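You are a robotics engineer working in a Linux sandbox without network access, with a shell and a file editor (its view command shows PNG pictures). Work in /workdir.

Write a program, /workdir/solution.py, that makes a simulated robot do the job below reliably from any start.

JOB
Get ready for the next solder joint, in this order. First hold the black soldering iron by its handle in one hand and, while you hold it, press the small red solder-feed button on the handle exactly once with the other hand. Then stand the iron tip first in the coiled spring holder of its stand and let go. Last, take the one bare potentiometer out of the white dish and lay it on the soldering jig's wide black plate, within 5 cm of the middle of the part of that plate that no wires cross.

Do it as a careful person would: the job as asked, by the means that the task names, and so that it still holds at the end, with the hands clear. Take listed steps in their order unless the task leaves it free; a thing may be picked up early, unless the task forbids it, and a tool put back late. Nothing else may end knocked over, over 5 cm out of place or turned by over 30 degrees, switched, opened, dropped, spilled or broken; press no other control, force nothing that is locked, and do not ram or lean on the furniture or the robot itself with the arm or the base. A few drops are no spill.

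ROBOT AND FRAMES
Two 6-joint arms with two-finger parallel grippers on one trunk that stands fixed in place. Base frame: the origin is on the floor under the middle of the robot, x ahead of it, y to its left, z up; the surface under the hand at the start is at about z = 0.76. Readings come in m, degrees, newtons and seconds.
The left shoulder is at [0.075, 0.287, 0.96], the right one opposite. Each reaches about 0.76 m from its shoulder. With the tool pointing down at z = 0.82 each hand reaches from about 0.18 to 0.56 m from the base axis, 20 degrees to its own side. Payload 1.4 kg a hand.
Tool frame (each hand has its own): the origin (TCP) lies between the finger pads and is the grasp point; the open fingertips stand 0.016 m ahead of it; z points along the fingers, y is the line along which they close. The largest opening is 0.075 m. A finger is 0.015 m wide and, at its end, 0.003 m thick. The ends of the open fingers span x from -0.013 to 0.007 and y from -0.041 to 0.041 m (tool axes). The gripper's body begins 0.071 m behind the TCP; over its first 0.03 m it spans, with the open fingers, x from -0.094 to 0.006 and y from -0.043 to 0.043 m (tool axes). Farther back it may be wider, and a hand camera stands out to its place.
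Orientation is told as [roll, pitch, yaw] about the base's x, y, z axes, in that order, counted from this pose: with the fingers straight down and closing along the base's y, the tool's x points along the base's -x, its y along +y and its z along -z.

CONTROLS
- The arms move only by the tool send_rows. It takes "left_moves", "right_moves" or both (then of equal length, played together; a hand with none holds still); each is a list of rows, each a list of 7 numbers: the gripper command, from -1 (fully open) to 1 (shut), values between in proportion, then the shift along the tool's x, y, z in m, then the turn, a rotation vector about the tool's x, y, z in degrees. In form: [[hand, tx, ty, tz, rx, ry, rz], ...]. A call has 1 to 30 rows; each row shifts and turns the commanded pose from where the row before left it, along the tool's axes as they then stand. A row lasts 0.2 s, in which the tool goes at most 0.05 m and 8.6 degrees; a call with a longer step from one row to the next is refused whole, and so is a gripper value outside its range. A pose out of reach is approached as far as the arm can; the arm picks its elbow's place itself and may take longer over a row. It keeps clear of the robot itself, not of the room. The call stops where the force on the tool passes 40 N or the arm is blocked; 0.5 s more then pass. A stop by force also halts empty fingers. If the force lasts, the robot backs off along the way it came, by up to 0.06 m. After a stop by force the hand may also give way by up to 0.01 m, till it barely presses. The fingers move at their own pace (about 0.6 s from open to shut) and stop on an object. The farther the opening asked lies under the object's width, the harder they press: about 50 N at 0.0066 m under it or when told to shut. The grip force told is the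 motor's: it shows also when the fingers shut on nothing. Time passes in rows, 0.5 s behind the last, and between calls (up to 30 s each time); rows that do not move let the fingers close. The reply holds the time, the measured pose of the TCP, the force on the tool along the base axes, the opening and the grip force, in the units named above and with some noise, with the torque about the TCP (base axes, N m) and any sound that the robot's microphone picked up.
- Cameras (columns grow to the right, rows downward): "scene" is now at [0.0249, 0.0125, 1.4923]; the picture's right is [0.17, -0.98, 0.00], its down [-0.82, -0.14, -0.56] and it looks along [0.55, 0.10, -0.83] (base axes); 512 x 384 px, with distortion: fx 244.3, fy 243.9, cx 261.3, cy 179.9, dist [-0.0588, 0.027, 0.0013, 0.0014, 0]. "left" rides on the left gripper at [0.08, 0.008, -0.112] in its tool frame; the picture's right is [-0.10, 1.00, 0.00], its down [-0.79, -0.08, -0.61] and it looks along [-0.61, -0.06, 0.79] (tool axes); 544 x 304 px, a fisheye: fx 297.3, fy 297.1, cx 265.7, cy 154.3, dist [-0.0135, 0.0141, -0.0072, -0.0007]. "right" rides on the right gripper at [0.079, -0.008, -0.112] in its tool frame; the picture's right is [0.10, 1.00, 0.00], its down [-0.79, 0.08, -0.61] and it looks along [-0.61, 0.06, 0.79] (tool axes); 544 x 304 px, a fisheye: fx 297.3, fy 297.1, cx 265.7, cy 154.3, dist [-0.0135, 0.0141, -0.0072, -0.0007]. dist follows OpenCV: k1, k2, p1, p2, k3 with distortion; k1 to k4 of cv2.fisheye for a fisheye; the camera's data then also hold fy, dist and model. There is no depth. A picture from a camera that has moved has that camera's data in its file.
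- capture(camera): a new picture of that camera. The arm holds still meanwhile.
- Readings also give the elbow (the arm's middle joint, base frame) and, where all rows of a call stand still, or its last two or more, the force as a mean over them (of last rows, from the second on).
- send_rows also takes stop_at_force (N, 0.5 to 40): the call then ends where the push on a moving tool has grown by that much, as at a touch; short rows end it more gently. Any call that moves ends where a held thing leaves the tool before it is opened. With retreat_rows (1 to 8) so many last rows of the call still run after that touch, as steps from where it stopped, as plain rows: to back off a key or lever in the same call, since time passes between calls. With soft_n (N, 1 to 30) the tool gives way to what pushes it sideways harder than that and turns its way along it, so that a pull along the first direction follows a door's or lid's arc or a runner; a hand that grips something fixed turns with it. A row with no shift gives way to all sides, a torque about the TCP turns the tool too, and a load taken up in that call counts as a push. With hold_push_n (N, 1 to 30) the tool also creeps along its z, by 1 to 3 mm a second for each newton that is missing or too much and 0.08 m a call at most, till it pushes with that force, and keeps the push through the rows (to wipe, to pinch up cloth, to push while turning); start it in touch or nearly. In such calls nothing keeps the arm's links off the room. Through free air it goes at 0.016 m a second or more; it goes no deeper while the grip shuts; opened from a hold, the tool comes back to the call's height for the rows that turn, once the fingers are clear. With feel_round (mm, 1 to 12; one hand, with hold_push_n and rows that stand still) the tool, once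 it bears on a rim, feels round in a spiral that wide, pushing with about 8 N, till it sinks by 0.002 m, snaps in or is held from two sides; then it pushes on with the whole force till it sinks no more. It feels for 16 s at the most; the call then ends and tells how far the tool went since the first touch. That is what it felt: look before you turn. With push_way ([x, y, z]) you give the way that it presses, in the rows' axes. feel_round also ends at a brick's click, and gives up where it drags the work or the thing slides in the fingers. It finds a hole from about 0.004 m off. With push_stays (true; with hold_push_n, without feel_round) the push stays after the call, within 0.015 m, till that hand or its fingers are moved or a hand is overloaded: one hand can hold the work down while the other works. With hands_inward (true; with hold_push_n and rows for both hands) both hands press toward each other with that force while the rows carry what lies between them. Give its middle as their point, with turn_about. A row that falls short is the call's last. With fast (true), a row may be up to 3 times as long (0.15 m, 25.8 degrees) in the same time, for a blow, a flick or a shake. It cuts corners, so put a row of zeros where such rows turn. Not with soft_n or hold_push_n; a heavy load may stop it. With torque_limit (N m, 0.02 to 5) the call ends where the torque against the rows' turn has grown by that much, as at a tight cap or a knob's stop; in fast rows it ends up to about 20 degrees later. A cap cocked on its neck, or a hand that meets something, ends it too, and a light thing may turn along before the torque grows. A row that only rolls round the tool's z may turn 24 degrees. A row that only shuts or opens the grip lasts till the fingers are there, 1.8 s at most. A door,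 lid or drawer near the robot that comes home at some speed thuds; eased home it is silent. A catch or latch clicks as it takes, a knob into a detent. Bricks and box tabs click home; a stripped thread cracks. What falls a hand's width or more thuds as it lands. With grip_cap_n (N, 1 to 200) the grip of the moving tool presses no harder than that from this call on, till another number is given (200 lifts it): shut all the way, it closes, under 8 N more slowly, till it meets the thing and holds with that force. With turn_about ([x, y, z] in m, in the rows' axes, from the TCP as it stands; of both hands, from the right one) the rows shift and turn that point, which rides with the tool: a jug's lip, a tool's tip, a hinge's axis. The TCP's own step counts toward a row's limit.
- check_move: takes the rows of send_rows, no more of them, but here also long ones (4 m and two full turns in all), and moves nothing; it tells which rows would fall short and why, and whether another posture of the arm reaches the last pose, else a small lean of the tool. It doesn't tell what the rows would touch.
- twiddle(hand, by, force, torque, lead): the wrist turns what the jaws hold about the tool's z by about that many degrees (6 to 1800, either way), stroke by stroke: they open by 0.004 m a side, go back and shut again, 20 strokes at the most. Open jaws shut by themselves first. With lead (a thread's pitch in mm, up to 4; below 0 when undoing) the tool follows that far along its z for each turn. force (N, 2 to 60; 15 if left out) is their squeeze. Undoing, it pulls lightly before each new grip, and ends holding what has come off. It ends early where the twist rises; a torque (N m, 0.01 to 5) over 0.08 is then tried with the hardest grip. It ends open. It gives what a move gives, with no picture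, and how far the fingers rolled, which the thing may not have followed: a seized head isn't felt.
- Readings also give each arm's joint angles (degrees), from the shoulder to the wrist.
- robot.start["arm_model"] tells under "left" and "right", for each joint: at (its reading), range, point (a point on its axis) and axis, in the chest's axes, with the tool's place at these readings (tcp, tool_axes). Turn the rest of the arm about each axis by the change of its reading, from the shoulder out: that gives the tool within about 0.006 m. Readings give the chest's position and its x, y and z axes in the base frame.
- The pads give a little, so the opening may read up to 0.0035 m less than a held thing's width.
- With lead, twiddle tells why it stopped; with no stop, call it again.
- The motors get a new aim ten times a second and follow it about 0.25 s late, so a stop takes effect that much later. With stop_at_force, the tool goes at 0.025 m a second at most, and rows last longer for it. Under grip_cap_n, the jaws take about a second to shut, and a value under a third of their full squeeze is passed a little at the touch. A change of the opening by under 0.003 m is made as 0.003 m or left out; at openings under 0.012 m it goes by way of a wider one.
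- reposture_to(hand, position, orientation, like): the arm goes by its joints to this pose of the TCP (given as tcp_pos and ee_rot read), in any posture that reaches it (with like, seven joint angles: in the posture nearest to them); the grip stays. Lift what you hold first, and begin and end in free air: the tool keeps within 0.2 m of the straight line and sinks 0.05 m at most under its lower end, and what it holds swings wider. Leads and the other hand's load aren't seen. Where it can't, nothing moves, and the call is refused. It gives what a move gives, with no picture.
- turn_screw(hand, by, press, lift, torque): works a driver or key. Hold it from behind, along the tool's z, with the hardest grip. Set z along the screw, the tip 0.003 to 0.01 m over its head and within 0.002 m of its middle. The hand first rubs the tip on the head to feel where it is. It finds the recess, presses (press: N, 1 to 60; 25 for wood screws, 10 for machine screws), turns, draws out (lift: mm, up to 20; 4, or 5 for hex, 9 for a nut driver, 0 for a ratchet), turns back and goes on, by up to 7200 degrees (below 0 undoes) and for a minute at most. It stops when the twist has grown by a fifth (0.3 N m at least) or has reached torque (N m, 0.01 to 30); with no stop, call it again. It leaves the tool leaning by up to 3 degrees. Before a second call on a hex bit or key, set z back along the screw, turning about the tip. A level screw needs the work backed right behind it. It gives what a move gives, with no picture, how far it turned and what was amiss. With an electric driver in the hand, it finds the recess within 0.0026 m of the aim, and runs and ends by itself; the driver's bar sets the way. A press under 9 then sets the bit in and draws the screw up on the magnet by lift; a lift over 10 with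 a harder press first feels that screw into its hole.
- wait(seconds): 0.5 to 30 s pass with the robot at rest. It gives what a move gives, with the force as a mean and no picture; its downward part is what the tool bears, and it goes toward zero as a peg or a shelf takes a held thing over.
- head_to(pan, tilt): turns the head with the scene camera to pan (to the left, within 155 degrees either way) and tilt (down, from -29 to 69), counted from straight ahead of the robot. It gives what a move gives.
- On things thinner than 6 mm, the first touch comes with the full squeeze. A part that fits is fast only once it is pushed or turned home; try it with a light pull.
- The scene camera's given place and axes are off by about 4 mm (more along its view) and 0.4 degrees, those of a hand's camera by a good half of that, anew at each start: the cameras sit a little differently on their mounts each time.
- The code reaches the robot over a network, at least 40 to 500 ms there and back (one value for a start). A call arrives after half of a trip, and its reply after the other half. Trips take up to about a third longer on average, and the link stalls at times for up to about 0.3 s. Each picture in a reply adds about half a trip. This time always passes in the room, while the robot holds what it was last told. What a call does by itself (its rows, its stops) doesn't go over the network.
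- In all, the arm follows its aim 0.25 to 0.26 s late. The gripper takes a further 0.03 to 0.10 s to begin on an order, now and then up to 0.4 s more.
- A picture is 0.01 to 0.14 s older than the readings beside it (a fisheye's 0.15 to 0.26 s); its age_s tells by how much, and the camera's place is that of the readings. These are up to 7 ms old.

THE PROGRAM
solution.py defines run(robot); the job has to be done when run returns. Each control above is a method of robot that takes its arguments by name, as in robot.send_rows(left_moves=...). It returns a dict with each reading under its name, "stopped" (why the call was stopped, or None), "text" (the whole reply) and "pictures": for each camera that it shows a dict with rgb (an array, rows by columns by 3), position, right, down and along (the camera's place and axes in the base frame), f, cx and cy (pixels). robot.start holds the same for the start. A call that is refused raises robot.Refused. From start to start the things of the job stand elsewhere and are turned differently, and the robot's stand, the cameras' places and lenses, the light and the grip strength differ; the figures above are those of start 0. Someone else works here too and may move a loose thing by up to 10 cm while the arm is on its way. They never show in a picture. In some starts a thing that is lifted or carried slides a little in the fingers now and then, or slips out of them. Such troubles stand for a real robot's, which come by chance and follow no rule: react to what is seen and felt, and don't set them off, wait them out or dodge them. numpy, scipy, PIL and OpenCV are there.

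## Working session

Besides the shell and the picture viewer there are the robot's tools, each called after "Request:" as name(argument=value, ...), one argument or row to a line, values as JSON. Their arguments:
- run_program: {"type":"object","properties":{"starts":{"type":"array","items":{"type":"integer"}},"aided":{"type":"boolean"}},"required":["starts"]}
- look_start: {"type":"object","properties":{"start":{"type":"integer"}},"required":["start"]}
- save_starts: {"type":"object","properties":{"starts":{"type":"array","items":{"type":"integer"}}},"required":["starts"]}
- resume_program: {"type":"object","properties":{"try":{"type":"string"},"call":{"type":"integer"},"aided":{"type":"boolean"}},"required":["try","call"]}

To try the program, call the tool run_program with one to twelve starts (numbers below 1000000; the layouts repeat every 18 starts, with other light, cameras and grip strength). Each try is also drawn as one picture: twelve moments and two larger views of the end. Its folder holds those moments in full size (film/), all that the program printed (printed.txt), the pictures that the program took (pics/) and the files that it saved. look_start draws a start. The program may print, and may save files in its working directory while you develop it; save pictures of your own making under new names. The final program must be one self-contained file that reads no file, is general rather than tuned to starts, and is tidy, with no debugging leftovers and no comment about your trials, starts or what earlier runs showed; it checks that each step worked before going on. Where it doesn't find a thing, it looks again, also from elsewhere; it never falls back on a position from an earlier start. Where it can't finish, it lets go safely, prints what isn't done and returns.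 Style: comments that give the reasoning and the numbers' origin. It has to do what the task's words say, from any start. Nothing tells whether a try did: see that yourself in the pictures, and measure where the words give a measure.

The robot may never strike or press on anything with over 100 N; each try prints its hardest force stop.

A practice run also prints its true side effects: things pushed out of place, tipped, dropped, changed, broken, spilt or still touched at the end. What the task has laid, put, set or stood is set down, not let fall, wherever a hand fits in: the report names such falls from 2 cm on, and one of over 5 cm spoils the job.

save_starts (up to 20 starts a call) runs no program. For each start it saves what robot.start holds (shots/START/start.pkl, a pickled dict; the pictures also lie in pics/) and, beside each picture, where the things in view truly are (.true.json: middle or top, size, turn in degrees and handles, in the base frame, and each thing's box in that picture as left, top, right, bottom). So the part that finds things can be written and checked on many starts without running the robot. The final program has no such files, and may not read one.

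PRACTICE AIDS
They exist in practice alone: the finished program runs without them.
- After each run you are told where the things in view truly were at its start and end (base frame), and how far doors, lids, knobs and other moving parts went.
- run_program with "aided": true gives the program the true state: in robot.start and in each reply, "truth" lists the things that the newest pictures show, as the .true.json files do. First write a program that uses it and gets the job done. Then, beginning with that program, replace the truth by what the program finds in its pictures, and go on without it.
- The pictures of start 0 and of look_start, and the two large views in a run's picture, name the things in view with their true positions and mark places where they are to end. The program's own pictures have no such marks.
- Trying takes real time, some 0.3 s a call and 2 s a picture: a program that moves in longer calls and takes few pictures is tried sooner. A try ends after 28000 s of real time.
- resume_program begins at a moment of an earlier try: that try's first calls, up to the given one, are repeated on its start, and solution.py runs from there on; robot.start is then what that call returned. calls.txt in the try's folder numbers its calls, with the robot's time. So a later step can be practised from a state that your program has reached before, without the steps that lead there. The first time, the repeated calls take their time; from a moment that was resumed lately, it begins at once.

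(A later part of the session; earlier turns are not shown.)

View /workdir/tmp/a.png

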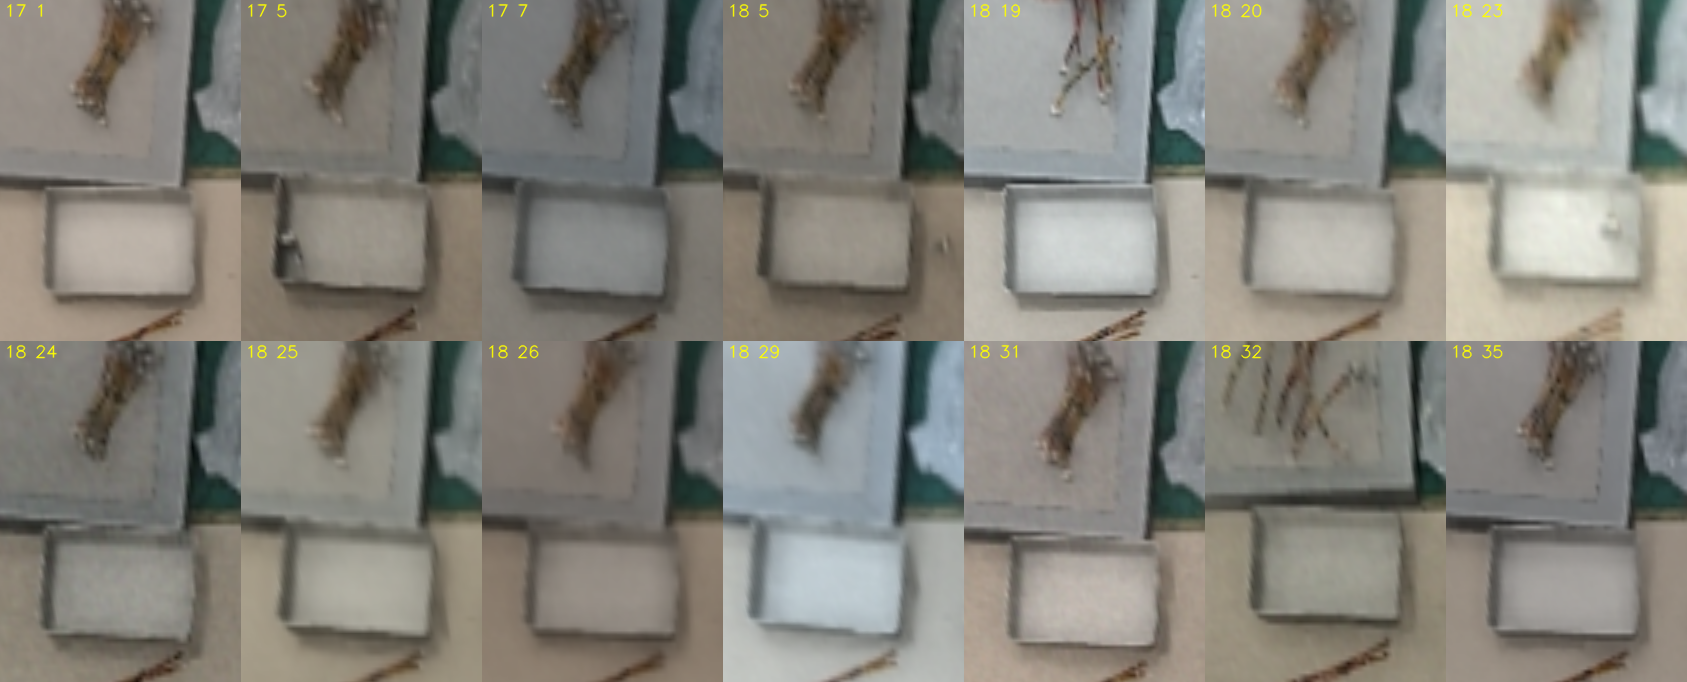

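```bash
cd /workdir; ls; wc -l src/*.py; cat src/a_geom.py; cat build.sh; cat tmp/wrapper.py; cat v
```

```text
__pycache__
build.sh
job.py
lib.py
mot.py
pics
runs
shots
solution.py
src
start0
tmp
tools.py
v
  146 src/a_geom.py
  317 src/b_vision.py
  246 src/c_motion.py
  569 src/d_job.py
 1278 total
"""Get ready for the next solder joint.

The right hand picks the iron up, the left presses its feed button once, the right stands the
iron in its coil, and the left moves the potentiometer from the dish to the jig's plate.

The head camera is coarse but true, so it says roughly where things are. The hands truly lie
millimetres and degrees from their readings, so each fine step is measured with a hand camera,
between the very two things that have to meet.
"""
import copy

import cv2
import numpy as np
from scipy.spatial.transform import Rotation

UP = np.array([0.0, 0.0, 1.0])

# Sizes and heights of the things (m), measured on the bench, whose top is at 0.76.
BENCH_Z = 0.76
IRON_Z = 0.771           # the lying iron's axis
BUTTON_OVER_AXIS = 0.013
BUTTON_LENGTH = 0.014    # along the iron; it is 0.008 wide
TIP_AHEAD = 0.114        # from the button's middle to the tip
MOUTH_Z = 0.842          # the coil's top turn
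MOUTH_RADIUS = 0.013
COIL_DEPTH = 0.067       # from the mouth down to where the tip rests
POT_Z = 0.773            # the middle of the potentiometer's can, which is 0.014 wide
DISH_Z = 0.763           # the dish's floor
PLATE_Z = 0.779

# The robot's hands, in tool axes.
FINGERTIP = np.array([-0.003, 0.0, 0.016])    # the middle of the shut fingers' end
FLANK = np.array([-0.002, -0.004, -0.001])     # the flat outside of one shut finger
HAND_CAMERA = np.array([0.08, 0.008, -0.112])
FULL_OPENING = 0.075


class Trouble(Exception):
    """A step didn't work out; the text says what was seen or felt."""


# ---------------------------------------------------------------------------- geometry

def unit(v):
    v = np.asarray(v, float)
    return v / np.linalg.norm(v, axis=-1, keepdims=True)


def flat(v):
    return np.asarray(v, float) * [1, 1, 0]


def level(degrees):
    """The level unit vector with this heading."""
    return np.array([np.cos(np.radians(degrees)), np.sin(np.radians(degrees)), 0.0])


def heading(v):
    return np.degrees(np.arctan2(v[1], v[0]))


def turned(axis, degrees):
    return cv2.Rodrigues(unit(axis) * np.radians(degrees))[0]


def turn_between(a, b):
    """The rotation vector (degrees, in a's axes) that takes orientation a to b."""
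    return Rotation.from_matrix(a.T @ b).as_rotvec(degrees=True)


def tool_axes(ahead, above, angle):
    """Tool axes with the fingers `angle` off `ahead`, away from `above`, the camera ahead."""
    c, s = np.cos(np.radians(angle)), np.sin(np.radians(angle))
    x, z = s * ahead + c * above, c * ahead - s * above
    return np.column_stack([x, np.cross(z, x), z])


class Picture:
    """A picture with its camera's lens and place."""

    def __init__(self, data):
        self.rgb = np.asarray(data["rgb"], np.float32)
        self.place = np.array(data["position"], float)
        self.axes = np.array([data["right"], data["down"], data["along"]], float).T
        self.focal = np.array([data["f"], data["fy"]])
        self.centre = np.array([data["cx"], data["cy"]])
        self.dist = np.array(data["dist"], float)
        self.fisheye = data["model"] == "fisheye"
        self.free = np.ones(self.rgb.shape[:2], np.float32)

    def hide_hand(self, tcp, axes, gap):
        """Mark the pixels that the camera's own fingers and gripper body fill."""
        for side in (-1, 1):
            # A finger is a wedge, from its end to the gripper's body; 2 mm are added all round.
            corners = [(x, side * (gap / 2 + y), z) for z, xs, ys in (
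                (0.019, (-0.012, 0.007), (-0.002, 0.006)),
                (-0.055, (-0.05, 0.007), (-0.002, 0.034))) for x in xs for y in ys]
            outline = self.pixel(tcp + np.array(corners) @ axes.T)
            cv2.fillConvexPoly(self.free, cv2.convexHull(np.int32(outline)), 0)
        self.free[int(self.pixel(tcp + axes @ [0, 0, -0.055])[1]):, 80:-80] = 0

    def _bend(self, ideal):
        """The lens: ideal image coordinates (angles, for a fisheye) to distorted ones."""
        a, b = ideal[..., 0], ideal[..., 1]
        r2 = a * a + b * b
        if self.fisheye:
            return ideal * np.polyval([*self.dist[::-1], 1], r2)[..., None]
        k1, k2, p1, p2, k3 = self.dist
        gain = np.polyval([k3, k2, k1, 1], r2)
        return np.stack([a * gain + 2 * p1 * a * b + p2 * (r2 + 2 * a * a),
                         b * gain + 2 * p2 * a * b + p1 * (r2 + 2 * b * b)], -1)

    def pixel(self, points):
        seen = (np.asarray(points, float) - self.place) @ self.axes
        across, depth = seen[..., :2], seen[..., 2:]
        if self.fisheye:
            radius = np.linalg.norm(across, axis=-1, keepdims=True) + 1e-12
            ideal = across * np.arctan2(radius, depth) / radius
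        else:
            ideal = across / np.maximum(depth, 1e-3)
        return self._bend(ideal) * self.focal + self.centre

    def ray(self, pixels):
        bent = (np.asarray(pixels, float) - self.centre) / self.focal
        ideal = bent.copy()
        for _ in range(8):
            ideal += bent - self._bend(ideal)
        radius = np.linalg.norm(ideal, axis=-1, keepdims=True) + 1e-12
        depth = radius / np.tan(radius) if self.fisheye else np.ones_like(radius)
        return unit(np.concatenate([ideal, depth], -1)) @ self.axes.T

    def at_height(self, pixels, z):
        """Where the pixels' rays meet the level z."""
        ray = self.ray(pixels)
        return self.place + ray * (z - self.place[2]) / ray[..., 2:]

    def anchor(self, seen_at, true_place):
        """Turn the camera's axes so that what it sees at one place comes to lie at the other."""
        seen, true = unit(seen_at - self.place), unit(true_place - self.place)
        self.axes = cv2.Rodrigues(np.cross(seen, true))[0] @ self.axes

    def sample(self, points):
        """The colours at a grid of points, and how freely each is seen (0 to 1)."""
        at = np.clip(self.pixel(points), -9, 9999).astype(np.float32)
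        return [cv2.remap(image, at[..., 0], at[..., 1], cv2.INTER_LINEAR)
                for image in (self.rgb, self.free)]
#!/bin/sh
cd /workdir; cat src/[a-z]_*.py > job.py
# dev wrapper: runs job.py with logging
import sys, pickle, traceback; sys.path.insert(0,'/workdir')
import numpy as np, job
np.set_printoptions(precision=4,suppress=True,linewidth=200)
class Spy:
    def __init__(s,robot): s._r=robot; s.start=robot.start; s.Refused=robot.Refused; s.last=robot.start; s.log=[]; s.truth=None; s.n=0; s.out=open('dev.txt','w'); s.npic=0
    def __getattr__(s,name):
        def call(**kw):
            r=getattr(s._r,name)(**kw); s.n+=1
            if name=='capture':
                c=kw['camera']; s.truth=r.get('truth')
                s.log.append(dict(cam=c,pic=r['pictures'][c],read={k:v for k,v in s.last.items() if k not in('pictures','arm_model','truth','text')},truth=s.truth,call=s.n,tag=''))
            else:
                s.last=r
                x=[l for l in r['text'].split('\n') if 'heard' in l]
                if x or r['stopped']: s.say('  *',r['stopped'] or '',x)
            return r
        return call
    def say(s,*a):
        print(f'[c{s.n} p{len(s.log)-1} t{s.last["clock"]}]',*[f'{v:.4g}' if isinstance(v,float) else v for v in a],file=s.out,flush=True)
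        if s.log and not s.log[-1]['tag']: s.log[-1]['tag']=str(a[0])
def run(robot):
    spy=Spy(robot); job.log=spy.say; job.print=spy.say
    def debug(rig,tag,*a):
        T={t['name']:t for t in reversed(spy.truth or [])}
        if 'soldering iron' in T and 'solder feed button' in T and 'spring holder' in T and tag=='measure':
            i,u=T['soldering iron'],T['solder feed button']; n=-job.unit(u['axis']); B=np.array(u['centre'])-0.011*n; t=B-np.array(i['handles'][0]); t=job.unit(t-n*(t@n))
            M=np.array(T['spring holder']['top'])+[0.002,0.001,0.065]; tip=B+0.114*t
            spy.say('   true ',((B+t*(M[2]-B[2])/t[2])-M)*1000,np.degrees(job.flat(t/t[2])),tip[2]-M[2])
    job.Rig.debug=debug
    try: job.run(spy)
    except Exception: spy.say(traceback.format_exc()); print('CRASH')
    finally: pickle.dump(spy.log,open('log.pkl','wb'))
#!/bin/sh
# view dev logs: ./v RUN [grep pattern]
for d in /workdir/runs/$(printf %03d $1)_start*; do echo "== $d"; sed 's/stopped in row.*was asked.*got/force stop/' $d/dev.txt | grep -E "${2:-.}"; done
```

```bash
cd /workdir; cat src/b_vision.py
```

```text
# ------------------------------------------------------------------------------ vision
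# Light and exposure vary, so brightness is only compared by ratios (differences of logs).

def shade(rgb):
    """Log brightness. Green parts black things best from the green mat."""
    return np.log(rgb[..., 1] + 6)


def redness(rgb):
    """About 0 for grey, 0.2 for brass or cardboard, 0.4 and more for the button."""
    red, other = rgb[..., 0], np.maximum(rgb[..., 1], rgb[..., 2])
    return np.maximum(red - other, 0) / (red + other + 12)


def greenness(rgb):
    """About 0 for grey, 0.3 and more for the mat."""
    return (rgb[..., 1] - rgb[..., 0]) / (rgb[..., 1] + rgb[..., 0] + 12)


class TopView:
    """A picture redrawn from above on a level plane, where shapes have their true sizes."""

    def __init__(self, picture, middle, half, z, step):
        self.step = step
        nx, ny = (np.broadcast_to(half, 2) / step).astype(int)
        x, y = np.mgrid[-nx:nx + 1, -ny:ny + 1] * step
        self.points = np.stack([x + middle[0], y + middle[1], np.full(x.shape, z)], -1)
        self.picture = picture
        self.rgb, free = picture.sample(self.points)
        self.seen = (free > 0.99).astype(np.float32)

    def stencil(self, half, degrees=0.0):
        """Coordinates along and across a heading, from which to cut shapes."""
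        n = int(half / self.step) + 1
        x, y = np.mgrid[-n:n + 1, -n:n + 1] * self.step
        c, s, _ = level(degrees)
        return c * x + s * y, c * y - s * x

    def mean(self, image, shape):
        """The image's mean over the shape put at each point; NaN if mostly unseen."""
        kernel = shape.astype(np.float32) / shape.sum()
        total, part = (cv2.filter2D(a.astype(np.float32), -1, kernel,
                                    borderType=cv2.BORDER_CONSTANT)
                       for a in (image * self.seen, self.seen))
        return np.where(part > 0.3, total / np.maximum(part, 0.3), np.nan)

    def ring(self, image, inner, outer, sectors=8):
        """The means over the sectors of a ring round each point."""
        u, v = self.stencil(outer)
        sector = (np.arctan2(v, u) / (2 * np.pi) * sectors + 0.5) % sectors // 1
        band = within(np.hypot(u, v), inner, outer)
        return np.array([self.mean(image, band & (sector == i)) for i in range(sectors)])

    def disc(self, image, radius):
        return self.mean(image, np.hypot(*self.stencil(radius)) <= radius)

    def middle(self, weight):
        return np.average(self.points.reshape(-1, 3), 0, weight.ravel() + 1e-12)

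    def peaks(self, score, least, apart=0.03):
        """The indices of the score's local peaks over `least`, best first."""
        score = np.nan_to_num(score, nan=-9.0).astype(np.float32)
        size = 2 * int(apart / self.step) + 1
        top = (score == cv2.dilate(score, np.ones((size, size)))) & (score > least)
        return sorted(map(tuple, np.argwhere(top)), key=lambda index: -score[index])


def within(values, low, high):
    return (values >= low) & (values <= high)


def bench_view(picture, z, step):
    """All of the bench that an arm can reach."""
    return TopView(picture, (0.47, 0.0), (0.33, 0.56), z, step)


def iron_fit(picture, button, degrees):
    """How well an iron with this button fits each heading; about 1 at best.

    The handle is black from 0.085 behind the button to 0.018 before it and 0.019 wide, and
    the feed hose adds 0.007 on its left. A bright band and a brass nut lie 0.02 to 0.05 ahead.
    """
    ahead = np.array([level(d) for d in degrees])[:, None, None]
    left = np.cross(UP, ahead)

    def strip(along, across, measure=shade):
        points = (button - UP * BUTTON_OVER_AXIS + ahead * np.array(along)[:, None, None]
                  + left * np.array(across)[:, None])
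        rgb, free = picture.sample(points.reshape(len(degrees), -1, 3))
        return np.where(free > 0.99, measure(rgb), np.nan).reshape(points.shape[:-1]).mean(-1)

    def vote(step):
        # The mat is 0.5 brighter than the handle; white paper counts no more than that.
        return np.nan_to_num(np.clip(step / 0.5, -1, 1), nan=0.2).mean(-1)

    handle = np.r_[-0.085:-0.012:0.004, 0.012:0.018:0.003]
    black = strip(handle, [-0.0075, -0.005, -0.002, 0.002, 0.005])
    beside_button = np.fmin(black[:, -3], black[:, -1])[:, None]
    return (-0.5 * vote(np.maximum(strip(handle, [0.0], greenness) - 0.12, 0) * 3)
            + 0.4 * vote(strip(handle, [-0.012, -0.014]) - black)
            + 0.2 * vote(strip(handle, [0.020, 0.023]) - black)
            + 0.3 * vote(0.5 - 1.5 * abs(black - beside_button))
            + 0.2 * vote(strip([0.023, 0.025, 0.040, 0.044, 0.048], [-0.002, 0.002]) - beside_button))


def find_irons(view, degrees=np.arange(0.0, 360.0, 1.5)):
    """Red spots on black handles in a view at the button's height: (place, heading), best first."""
    red = redness(view.rgb)
    spot = view.disc(red, 0.004) - np.sort(np.nan_to_num(view.ring(red, 0.011, 0.016)), 0)[-3]
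    found = []
    for i, j in view.peaks(spot, 0.07, apart=0.012)[:60]:
        n = int(0.011 / view.step)
        near = np.s_[max(i - n, 0):i + n + 1, max(j - n, 0):j + n + 1]
        weight = np.clip(red[near] - red[near].max() / 2, 0, 0.08) * view.seen[near] + 1e-9
        place = np.average(view.points[near].reshape(-1, 3), 0, weight.ravel())
        fit = iron_fit(view.picture, place, degrees)
        best = degrees[np.argmax(fit)]
        # The fit's top is a few degrees wide: take its middle.
        off = (degrees - best + 180) % 360 - 180
        weight = np.clip(fit - fit.max() + 0.06, 0, None) * (abs(off) < 15)
        found.append((fit.max() + min(spot[i, j], 0.3), place, best + np.average(off, 0, weight)))
    return [(place, degrees) for score, place, degrees in sorted(found, key=lambda f: -f[0])
            if score > 0.9]


def find_mouth(view):
    """The coil's mouth in a view at its height: a very black disc with a lighter rim; or None."""
    brightness = shade(view.rgb)
    rim = np.sort(view.ring(brightness, 0.014, 0.020), 0)[:3].mean(0)
    core = view.disc(brightness, 0.009)
    # It lies 1.8 and more under its rim and 2.7 under the paper; a spool's hole under 1.5.
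    black = core < np.percentile(brightness[view.seen > 0], 97) - 1.9
    for index in view.peaks(np.where(black, rim - core, np.nan), 1.2)[:1]:
        near = np.linalg.norm(view.points - view.points[index], axis=-1) < 0.016
        weight = np.clip((rim[index] + core[index]) / 2 - brightness, 0, 0.4) * near
        return view.middle(weight)
    return None


def find_dish(view):
    """The weighing dish: a pale, even floor in a rim of 0.148 by 0.105. (middle, heading) or None."""
    brightness = shade(view.rgb)
    slope = [cv2.Sobel(brightness, -1, *order) / 8 for order in ((0, 1), (1, 0))]
    # White on beige, the rim changes by only 0.04 a step: no edge counts for more.
    rough = np.minimum(np.hypot(*slope) / 0.04, 1)
    pale = brightness - np.percentile(brightness, 95)
    headings, scores = np.arange(0, 180, 7.5), []
    for degrees in headings:
        u, v = view.stencil(0.1, degrees)
        c, s, _ = level(degrees)
        along, across = (np.minimum(abs(a * slope[0] + b * slope[1]) / 0.04, 1)
                         for a, b in ((c, s), (-s, c)))
        sides = [view.mean(along, (abs(u - end) < 0.006) & (abs(v) < 0.04))
                 for end in (-0.071, 0.071)]
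        sides += [view.mean(across, (abs(v - end) < 0.006) & (abs(u) < 0.06))
                  for end in (-0.05, 0.05)]
        floor = (abs(u) < 0.056) & (abs(v) < 0.034)
        score = np.min(sides, 0) - view.mean(rough, floor)
        scores.append(np.where(view.mean(pale, floor) > -0.35, score, -1))
    scores = np.nan_to_num(scores, nan=-1)
    # The rim of a real dish scores 0.4 and more.
    for index in view.peaks(scores.max(0), 0.25)[:1]:
        return view.points[index], headings[scores.argmax(0)[index]]
    return None


def find_pots(picture, middle, half, z=POT_Z):
    """Specks like a bare potentiometer round a place: (place, score), best first.

    Such a speck has edges in all directions within 0.011, even ground round it and no red or
    yellow wire. A hand's camera scores the potentiometer 0.35 and more, the head 0.15 and more.
    """
    view = TopView(picture, middle, half + 0.025, z, 0.001)
    brightness = cv2.GaussianBlur(shade(view.rgb + 20), (0, 0), 0.8)
    gx, gy = np.gradient(brightness)
    slope = np.hypot(gx, gy) + 1e-9
    edges = np.clip((slope - 0.012) / 0.036, 0, 1) * cv2.erode(view.seen, np.ones((5, 5)))
    one_way = np.hypot(*(view.disc(edges * part / slope ** 2, 0.011)
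                         for part in (gx * gx - gy * gy, 2 * gx * gy)))
    round_about = np.sort(np.nan_to_num(view.ring(edges, 0.017, 0.023)), 0)[3:-1].mean(0)
    wires = 12 * view.disc(np.maximum(redness(view.rgb) - 0.1, 0), 0.018)
    score = view.disc(edges, 0.011) - one_way - round_about - wires
    found = []
    for index in view.peaks(score, 0.1, 0.015):
        place = view.middle(edges * (np.linalg.norm(view.points - view.points[index], axis=-1) < 0.014))
        if np.linalg.norm(flat(place - middle)) < half:
            found.append((place, score[index]))
    return found


def find_plate(picture):
    """The middle of the wire-free part of the jig's plate, or None.

    The plate is black, 0.088 by 0.186, with the jig's amber strip beside one long edge.
    """
    view = bench_view(picture, PLATE_Z, 0.004)
    brightness = shade(view.rgb)
    dark = (brightness < np.percentile(brightness, 95) - 0.55) & (greenness(view.rgb) < 0.15)
    amber = np.clip((view.rgb[..., 0] - view.rgb[..., 2]) / (view.rgb.sum(-1) + 18) / 0.2, 0, 1)
    headings, scores = np.arange(0, 360, 7.5), []
    for degrees in headings:
        u, v = view.stencil(0.15, degrees)
        long, wide = abs(u) < 0.09, abs(v) < 0.044
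        scores.append(view.mean(dark, long & wide)
                      - 0.5 * view.mean(dark, long & within(abs(v), 0.048, 0.06))
                      - 0.3 * view.mean(dark, wide & within(abs(u), 0.097, 0.11))
                      + 0.7 * view.mean(amber, long & within(v, 0.072, 0.105)))
    scores = np.nan_to_num(scores, nan=-1)
    # The jig scores about 1.4, other black things without a red or amber neighbour under 1.
    for index in view.peaks(scores.max(0), 1.1):
        middle, ahead = view.points[index], level(headings[scores.argmax(0)[index]])
        along, across = np.arange(-0.093, 0.094, 0.002), np.arange(-0.036, 0.037, 0.003)
        face = middle + along[:, None, None] * ahead + across[:, None] * np.cross(UP, ahead)
        red = redness(picture.sample(face)[0]).mean(1)
        ends = np.r_[along[0], along[red > np.percentile(red, 30) + 0.04], along[-1]]
        longest = np.argmax(np.diff(ends))
        if np.diff(ends)[longest] > 0.085:
            return middle + ahead * ends[longest:longest + 2].mean()
    return None


def flow(before, after):
    """By which pixels the room's corners have shifted between two pictures of a hand's camera."""
    # Local contrast alone is compared, since the exposure may have changed.
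    a, b = (np.uint8(np.clip(128 + 150 * (cv2.GaussianBlur(x, (0, 0), 1.2)
                                          - cv2.GaussianBlur(x, (0, 0), 8)), 0, 255))
            for x in (shade(before.rgb + 15), shade(after.rgb + 15)))
    room = cv2.erode(np.uint8(before.free), np.ones((21, 21)))
    corners = cv2.goodFeaturesToTrack(a, 60, 0.02, 15, mask=room, blockSize=7)
    if corners is None:
        return np.zeros((1, 2))
    return (cv2.calcOpticalFlowPyrLK(a, b, corners, None)[0] - corners)[:, 0]


def red_spot(picture, expected, slack):
    """The red blob on a black handle nearest to where the button is expected, as a mask; or None."""
    rgb = cv2.GaussianBlur(picture.rgb, (0, 0), 0.8)
    # The wires are red too, but thin: the opening takes them out.
    red = ((redness(rgb) > 0.24) & (rgb[..., 1] < 1.35 * rgb[..., 2] + 6)).astype(np.uint8)
    red = cv2.morphologyEx(red, cv2.MORPH_OPEN, np.ones((3, 3)))
    count, labels, stats, middles = cv2.connectedComponentsWithStats(red)
    off = np.linalg.norm(middles - picture.pixel(expected), axis=1)
    blobs = [k for k in range(1, count) if stats[k, cv2.CC_STAT_AREA] >= 25 and off[k] < slack]
    return labels == min(blobs, key=lambda k: off[k]) if blobs else None


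def pixels_of(mask):
    return np.argwhere(mask)[:, ::-1].astype(float)


# The iron's front, as rods: from and to (m ahead of the button), radius, and how far each
# end lies to the left. They are the handle, nut, barrel, tip, hose and the solder's feed tube.
IRON_RODS = [(-0.08, 0.036, 0.0095, 0, 0), (0.036, 0.050, 0.006, 0, 0),
             (0.050, 0.100, 0.0027, 0, 0), (0.100, 0.113, 0.001, 0, 0),
             (-0.08, 0.052, 0.003, 0.013, 0.013), (0.052, 0.104, 0.0015, 0.013, 0.003)]


def what_changed(empty, picture, plane):
    """On a grid of points: 1 where something has come into view, -1 where not, 0 if unknown."""
    (then, free), (now, _) = empty.sample(plane), picture.sample(plane)
    then, now = (cv2.GaussianBlur(np.log(rgb + 15), (0, 0), 0.8) for rgb in (then, now))
    # Exposure and the hand's soft shadow change whole rows alike.
    gain = np.median(now - then, axis=1, keepdims=True).astype(np.float32)
    then += cv2.blur(gain, (1, 61)).reshape(-1, 1, 3)
    # A hand's camera may have crept by a pixel, the head's has not.
    slack = np.ones((3, 3) if picture.fisheye else (1, 1))
    change = np.maximum(now - cv2.dilate(then, slack), cv2.erode(then, slack) - now).max(-1)
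    change = np.clip((change - 0.14) / 0.08, -1, 1)    # grain stays under 0.08
    # Before black things the black handle changes nothing.
    black = then.max(-1) < np.log(np.percentile(empty.rgb, 95) / 5 + 15)
    return np.where(black & (change < 0), 0.2 * change, change) * (free > 0.99)


def sight_iron(empty, picture, mouth, tip_height, reach, left, length):
    """The upright iron as one camera sees it over the coil.

    The iron is what has changed since the picture `empty`. Both are redrawn on the upright
    plane through the mouth that faces the camera, and the iron's outline is laid on the change,
    with its tip within `reach` of `tip_height`. Returns the plane's level axis, the iron's offset
    along it at the mouth's height, its lean (m for each m of height), the tip's height over the
    mouth, and how well it matched (1 at best, 0 with no iron).
    """
    step, leans = 0.001, np.arange(-0.36, 0.361, 0.015)
    sight = mouth - picture.place
    across, away = unit(np.cross(sight, UP)), unit(flat(sight))
    steep = -sight[2] / np.linalg.norm(flat(sight))
    # Seen from above, the holding fingers hide more of the iron's length.
    up, side = np.mgrid[-0.012:length - 0.025 * steep:step, -0.03:0.0301:step]
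    rods = np.full(up.shape, np.inf)
    for start, end, radius, left_start, left_end in IRON_RODS:
        for s in np.linspace(0, 1, 80):
            off = left * (left_start + s * (left_end - left_start))
            height = TIP_AHEAD - (start + s * (end - start)) + off @ away * steep
            rods = np.minimum(rods, np.hypot(side - off @ across, (up - height) / steep) - radius)
    # Blur widens the change by about a pixel. A band round the outline has to be unchanged.
    edge = 1.1 * np.linalg.norm(sight) / picture.focal[0]
    outline = np.float32(np.clip((edge - rods) / 0.001, -1, 1) * (rods < edge + 0.006))

    height, side = np.mgrid[tip_height - reach - 0.012:tip_height + reach + length:step,
                            -0.12:0.1201:step]
    change = what_changed(empty, picture, mouth + height[..., None] * UP + side[..., None] * across)
    change = np.float32(change * (height > (MOUTH_RADIUS + 0.003) * steep))    # not the coil
    scores = []
    for lean in leans:
        shear = np.float32([[1, -lean, -lean * height[0, 0] / step - 40], [0, 1, 0]])
        upright = cv2.warpAffine(change, shear, (161, len(change)))
        agreed, known = (cv2.matchTemplate(a, b, cv2.TM_CCORR)[:int(2 * reach / step)]
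                         for a, b in ((upright, outline), (abs(upright), abs(outline))))
        scores.append(agreed / (known + 0.05 * abs(outline).sum()))
    scores = np.array(scores)
    top = np.clip(scores - scores.max() + 0.03, 0, None)
    lean, rise, offset = (np.average(grid, weights=top) for grid in np.indices(scores.shape))
    sight_iron.debug = (change, outline, height, scores)
    return (across, offset * step - 0.05, np.interp(lean, np.arange(len(leans)), leans),
            tip_height - reach + rise * step, scores.max())
```

```bash
cd /workdir; cat src/c_motion.py
```

```text
# ------------------------------------------------------------------------------ motion

class Arm:
    """One arm: its latest readings and its kinematics. A pose is (TCP, tool axes)."""

    JOINTS = [0, 1, 3, 4, 5, 6]    # the third of the seven readings is a dummy

    def __init__(self, rig, side):
        self.rig, self.side = rig, side
        self.grip = -1.0
        model = rig.reading["arm_model"][side]
        chest = np.array(rig.reading["chest position"])
        self.zero, self.limits, points, directions = (
            np.array(model[key], float)[self.JOINTS] for key in ("at", "range", "point", "axis"))
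        self.points, self.directions = points + chest, unit(directions)
        self.rest = (np.array(model["tcp"]) + chest,
                     Rotation.from_matrix(np.array(model["tool_axes"]).T).as_matrix())

    def _read(self, name):
        return np.array(self.rig.reading[f"{self.side}_{name}"], float)

    @property
    def tcp(self):
        return self._read("tcp_pos")

    @property
    def axes(self):
        turn = Rotation.from_euler("xyz", self._read("ee_rot"), degrees=True)
        return turn.as_matrix() @ np.diag([-1.0, 1.0, -1.0])

    @property
    def gap(self):
        return float(self._read("finger_gap"))

    @property
    def joints(self):
        return self._read("joint angles")[self.JOINTS]

    def set_opening(self, gap):
        """The opening that the following rows ask for; 0 shuts the fingers."""
        self.grip = 1 - 2 * gap / FULL_OPENING

    def _chain(self, joints):
        turn, shift, points, directions = np.eye(3), np.zeros(3), [], []
        for point, direction, angle in zip(self.points, self.directions, joints - self.zero):
            points.append(turn @ point + shift)
            directions.append(turn @ direction)
            own = turned(direction, angle)
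            turn, shift = turn @ own, shift + turn @ (point - own @ point)
        return turn @ self.rest[0] + shift, turn @ self.rest[1], np.array(points), np.array(directions)

    def pose_at(self, joints):
        return self._chain(joints)[:2]

    def solve(self, pose):
        """Elbow-up joint angles for a pose (damped least squares), or None."""
        joints = np.array([10.0, 30.0, 90.0, 30.0, 90.0, 0.0])
        for _ in range(40):
            tcp, axes, points, directions = self._chain(joints)
            # A radian of turn weighs as 0.2 m, the hand's length.
            error = np.r_[pose[0] - tcp, 0.2 * cv2.Rodrigues(pose[1] @ axes.T)[0].ravel()]
            if np.linalg.norm(error) < 3e-4:
                return joints
            slope = np.r_[np.cross(directions, tcp - points).T, 0.2 * directions.T]
            step = np.linalg.solve(slope.T @ slope + 1e-4 * np.eye(6), slope.T @ error)
            step *= min(1.0, 0.4 / abs(step).max())
            joints = np.clip(joints + np.degrees(step), *(self.limits + [2, -2]).T)
        return None

    def strain(self, *poses):
        """0 for poses that are held at ease, more near a joint's end, infinite out of reach.

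        With the elbow bent by under 60 degrees the arm hunts about its aim by up to 0.01 m.
        """
        worst = 0.0
        for pose in poses:
            joints = self.solve(pose)
            if joints is None:
                return np.inf
            spare = abs(joints[:, None] - self.limits).min()
            worst = max(worst, max(65 - joints[2], 0) / 10 + max(12 - spare, 0) / 5)
        return worst


def easiest(options, strain):
    """The option with the least sum of its own cost and its strain; options are (cost, option)."""
    best, least = None, np.inf
    for cost, option in sorted(options, key=lambda pair: pair[0]):
        if cost >= least:
            break
        total = cost + strain(option)
        if total < least:
            best, least = option, total
    if best is None:
        raise Trouble("that place is out of reach")
    return best


class Rig:
    """The robot: moves, pictures and what it hears."""

    # Swung out to the sides and high, the arms leave the head a free view of the bench.
    PARKED = np.array([-45.0, 0.0, 100.0, 75.0, 90.0, 0.0])

    def __init__(self, robot):
        self.robot, self.reading = robot, robot.start
        self.left, self.right = Arm(self, "left"), Arm(self, "right")
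        self.clicks = 0

    def _note(self, reply):
        self.reading = reply
        self.clicks += sum(line.count("click") for line in reply["text"].splitlines()
                           if "heard" in line)
        return reply["stopped"]

    def wait(self, seconds=0.5):
        self._note(self.robot.wait(seconds=seconds))

    def head_to(self, pan, tilt):
        if abs(np.array(self.reading["head pan, tilt"]) - [pan, tilt]).max() > 1:
            self._note(self.robot.head_to(pan=pan, tilt=tilt))

    def follow(self, paths, **options):
        """Play a list of poses for each arm, a row a pose. Returns why it stopped, or None.

        Rows are steps from the commanded pose. Counting them from the measured pose makes up
        for the arm's standing off its command.
        """
        moves = {}
        for arm, path in paths.items():
            path = [(arm.tcp, arm.axes), *path]
            moves[f"{arm.side}_moves"] = [
                [float(v) for v in (arm.grip, *a[1].T @ (b[0] - a[0]), *turn_between(a[1], b[1]))]
                for a, b in zip(path, path[1:])]
        for first in range(0, len(path) - 1, 30):
            part = {name: rows[first:first + 30] for name, rows in moves.items()}
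            stopped = self._note(self.robot.send_rows(**part, **options))
            if stopped:
                return stopped
        return None

    def nudge(self, arm, axes, shifts):
        """Shift the command itself, a row a shift, while a load bends the hand off these axes."""
        rows = [[arm.grip, *map(float, shift @ axes), 0, 0, 0] for shift in shifts]
        return self._note(self.robot.send_rows(**{f"{arm.side}_moves": rows}))

    def _travel(self, ways, step, **options):
        """Follow each arm's way, a function from 0..1 to poses, in rows of at most `step`."""
        rows = 1
        for way in ways.values():
            marks = [way(s) for s in np.linspace(0, 1, 21)]
            for a, b in zip(marks, marks[1:]):
                # 7 degrees a row stay under the limit of 8.6.
                need = max(np.linalg.norm(b[0] - a[0]) / step,
                           np.linalg.norm(turn_between(a[1], b[1])) / 7)
                rows = max(rows, int(np.ceil(20 * need)))
        return self.follow({arm: [way((k + 1) / rows) for k in range(rows)]
                            for arm, way in ways.items()}, **options)

    def glide(self, arm, tcp, axes=None, step=0.025, **options):
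        """Go straight to a pose. Returns why it stopped, or None."""
        here, now = arm.tcp, arm.axes
        turn = turn_between(now, now if axes is None else axes)
        return self._travel({arm: lambda s: (
            here + s * (tcp - here), now @ Rotation.from_rotvec(s * turn, degrees=True).as_matrix())},
            step, **options)

    def move(self, arm, tcp, axes=None, step=0.025):
        """Glide through what should be free air."""
        stopped = self.glide(arm, tcp, axes, step)
        if stopped:
            raise Trouble(f"the {arm.side} hand was stopped: {stopped}")

    def place(self, arm, tcp, axes=None):
        """Move, and once more if friction has left the hand over 2 mm off.

        The soft wrist overshoots quick steps by 0.005 and more, so these are slow.
        """
        axes = arm.axes if axes is None else axes
        self.move(arm, tcp, axes, 0.008)
        if np.linalg.norm(arm.tcp - tcp) > 0.002:
            self.move(arm, tcp, axes, 0.004)

    def swing(self, goals):
        """Take arms far, joint by joint, never dipping below the lower end of the way."""
        def way_of(arm, goal):
            start, end = arm.joints, goal if isinstance(goal, np.ndarray) else arm.solve(goal)
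            if end is None:
                raise Trouble(f"the {arm.side} hand can't reach that place")
            lowest = min(arm.tcp[2], arm.pose_at(end)[0][2])

            def way(s):
                tcp, axes = arm.pose_at(start + s * (end - start))
                return np.maximum(tcp, [-9, -9, lowest]), axes
            return way
        stopped = self._travel({arm: way_of(arm, goal) for arm, goal in goals.items()}, 0.035)
        if stopped:
            raise Trouble(f"the arms were stopped: {stopped}")

    def rise(self, arm, z):
        """Straight up to at least this height, as far as the arm reaches."""
        if arm.tcp[2] < z:
            self.move(arm, flat(arm.tcp) + UP * z)

    def park(self, *arms):
        away = [arm for arm in arms if abs(arm.joints - self.PARKED).max() > 10]
        for arm in away:
            self.rise(arm, 0.89)    # the fingertips then clear the coil and the tape roll
        if away:
            self.swing({arm: self.PARKED for arm in away})

    def touch_down(self, arm, lowest, force=8):
        """Lower the hand till it bears on something or is at `lowest`; whether it bears.

        Joint friction can feign a touch, so only a second stop at the same height counts.
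        """
        over, axes, before = flat(arm.tcp), arm.axes, np.inf
        for _ in range(6):
            stopped = self.glide(arm, over + UP * lowest, axes, 0.004, stop_at_force=force)
            if not stopped or before - arm.tcp[2] < 0.002:
                break
            before = arm.tcp[2]
        return bool(stopped)

    def fingers(self, arm, gap, **options):
        """Open or shut on the spot; a single still row lasts till the fingers are there."""
        arm.set_opening(gap)
        self.follow({arm: [(arm.tcp, arm.axes)]}, **options)

    def look(self, arm=None):
        """A picture of the head or of a hand."""
        if arm is None:
            return Picture(self.robot.capture(camera="scene")["pictures"]["scene"])
        # A hand's picture is older than its pose and is far off it while the arm still creeps.
        # So it is only trusted when the one before shows the same.
        before = None
        for _ in range(8):
            picture = Picture(self.robot.capture(camera=arm.side)["pictures"][arm.side])
            picture.hide_hand(arm.tcp, arm.axes, arm.gap)
            if before is not None and np.median(np.hypot(*flow(before, picture).T)) < 2.0:
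                break
            before = picture
            self.wait()
        return picture
```

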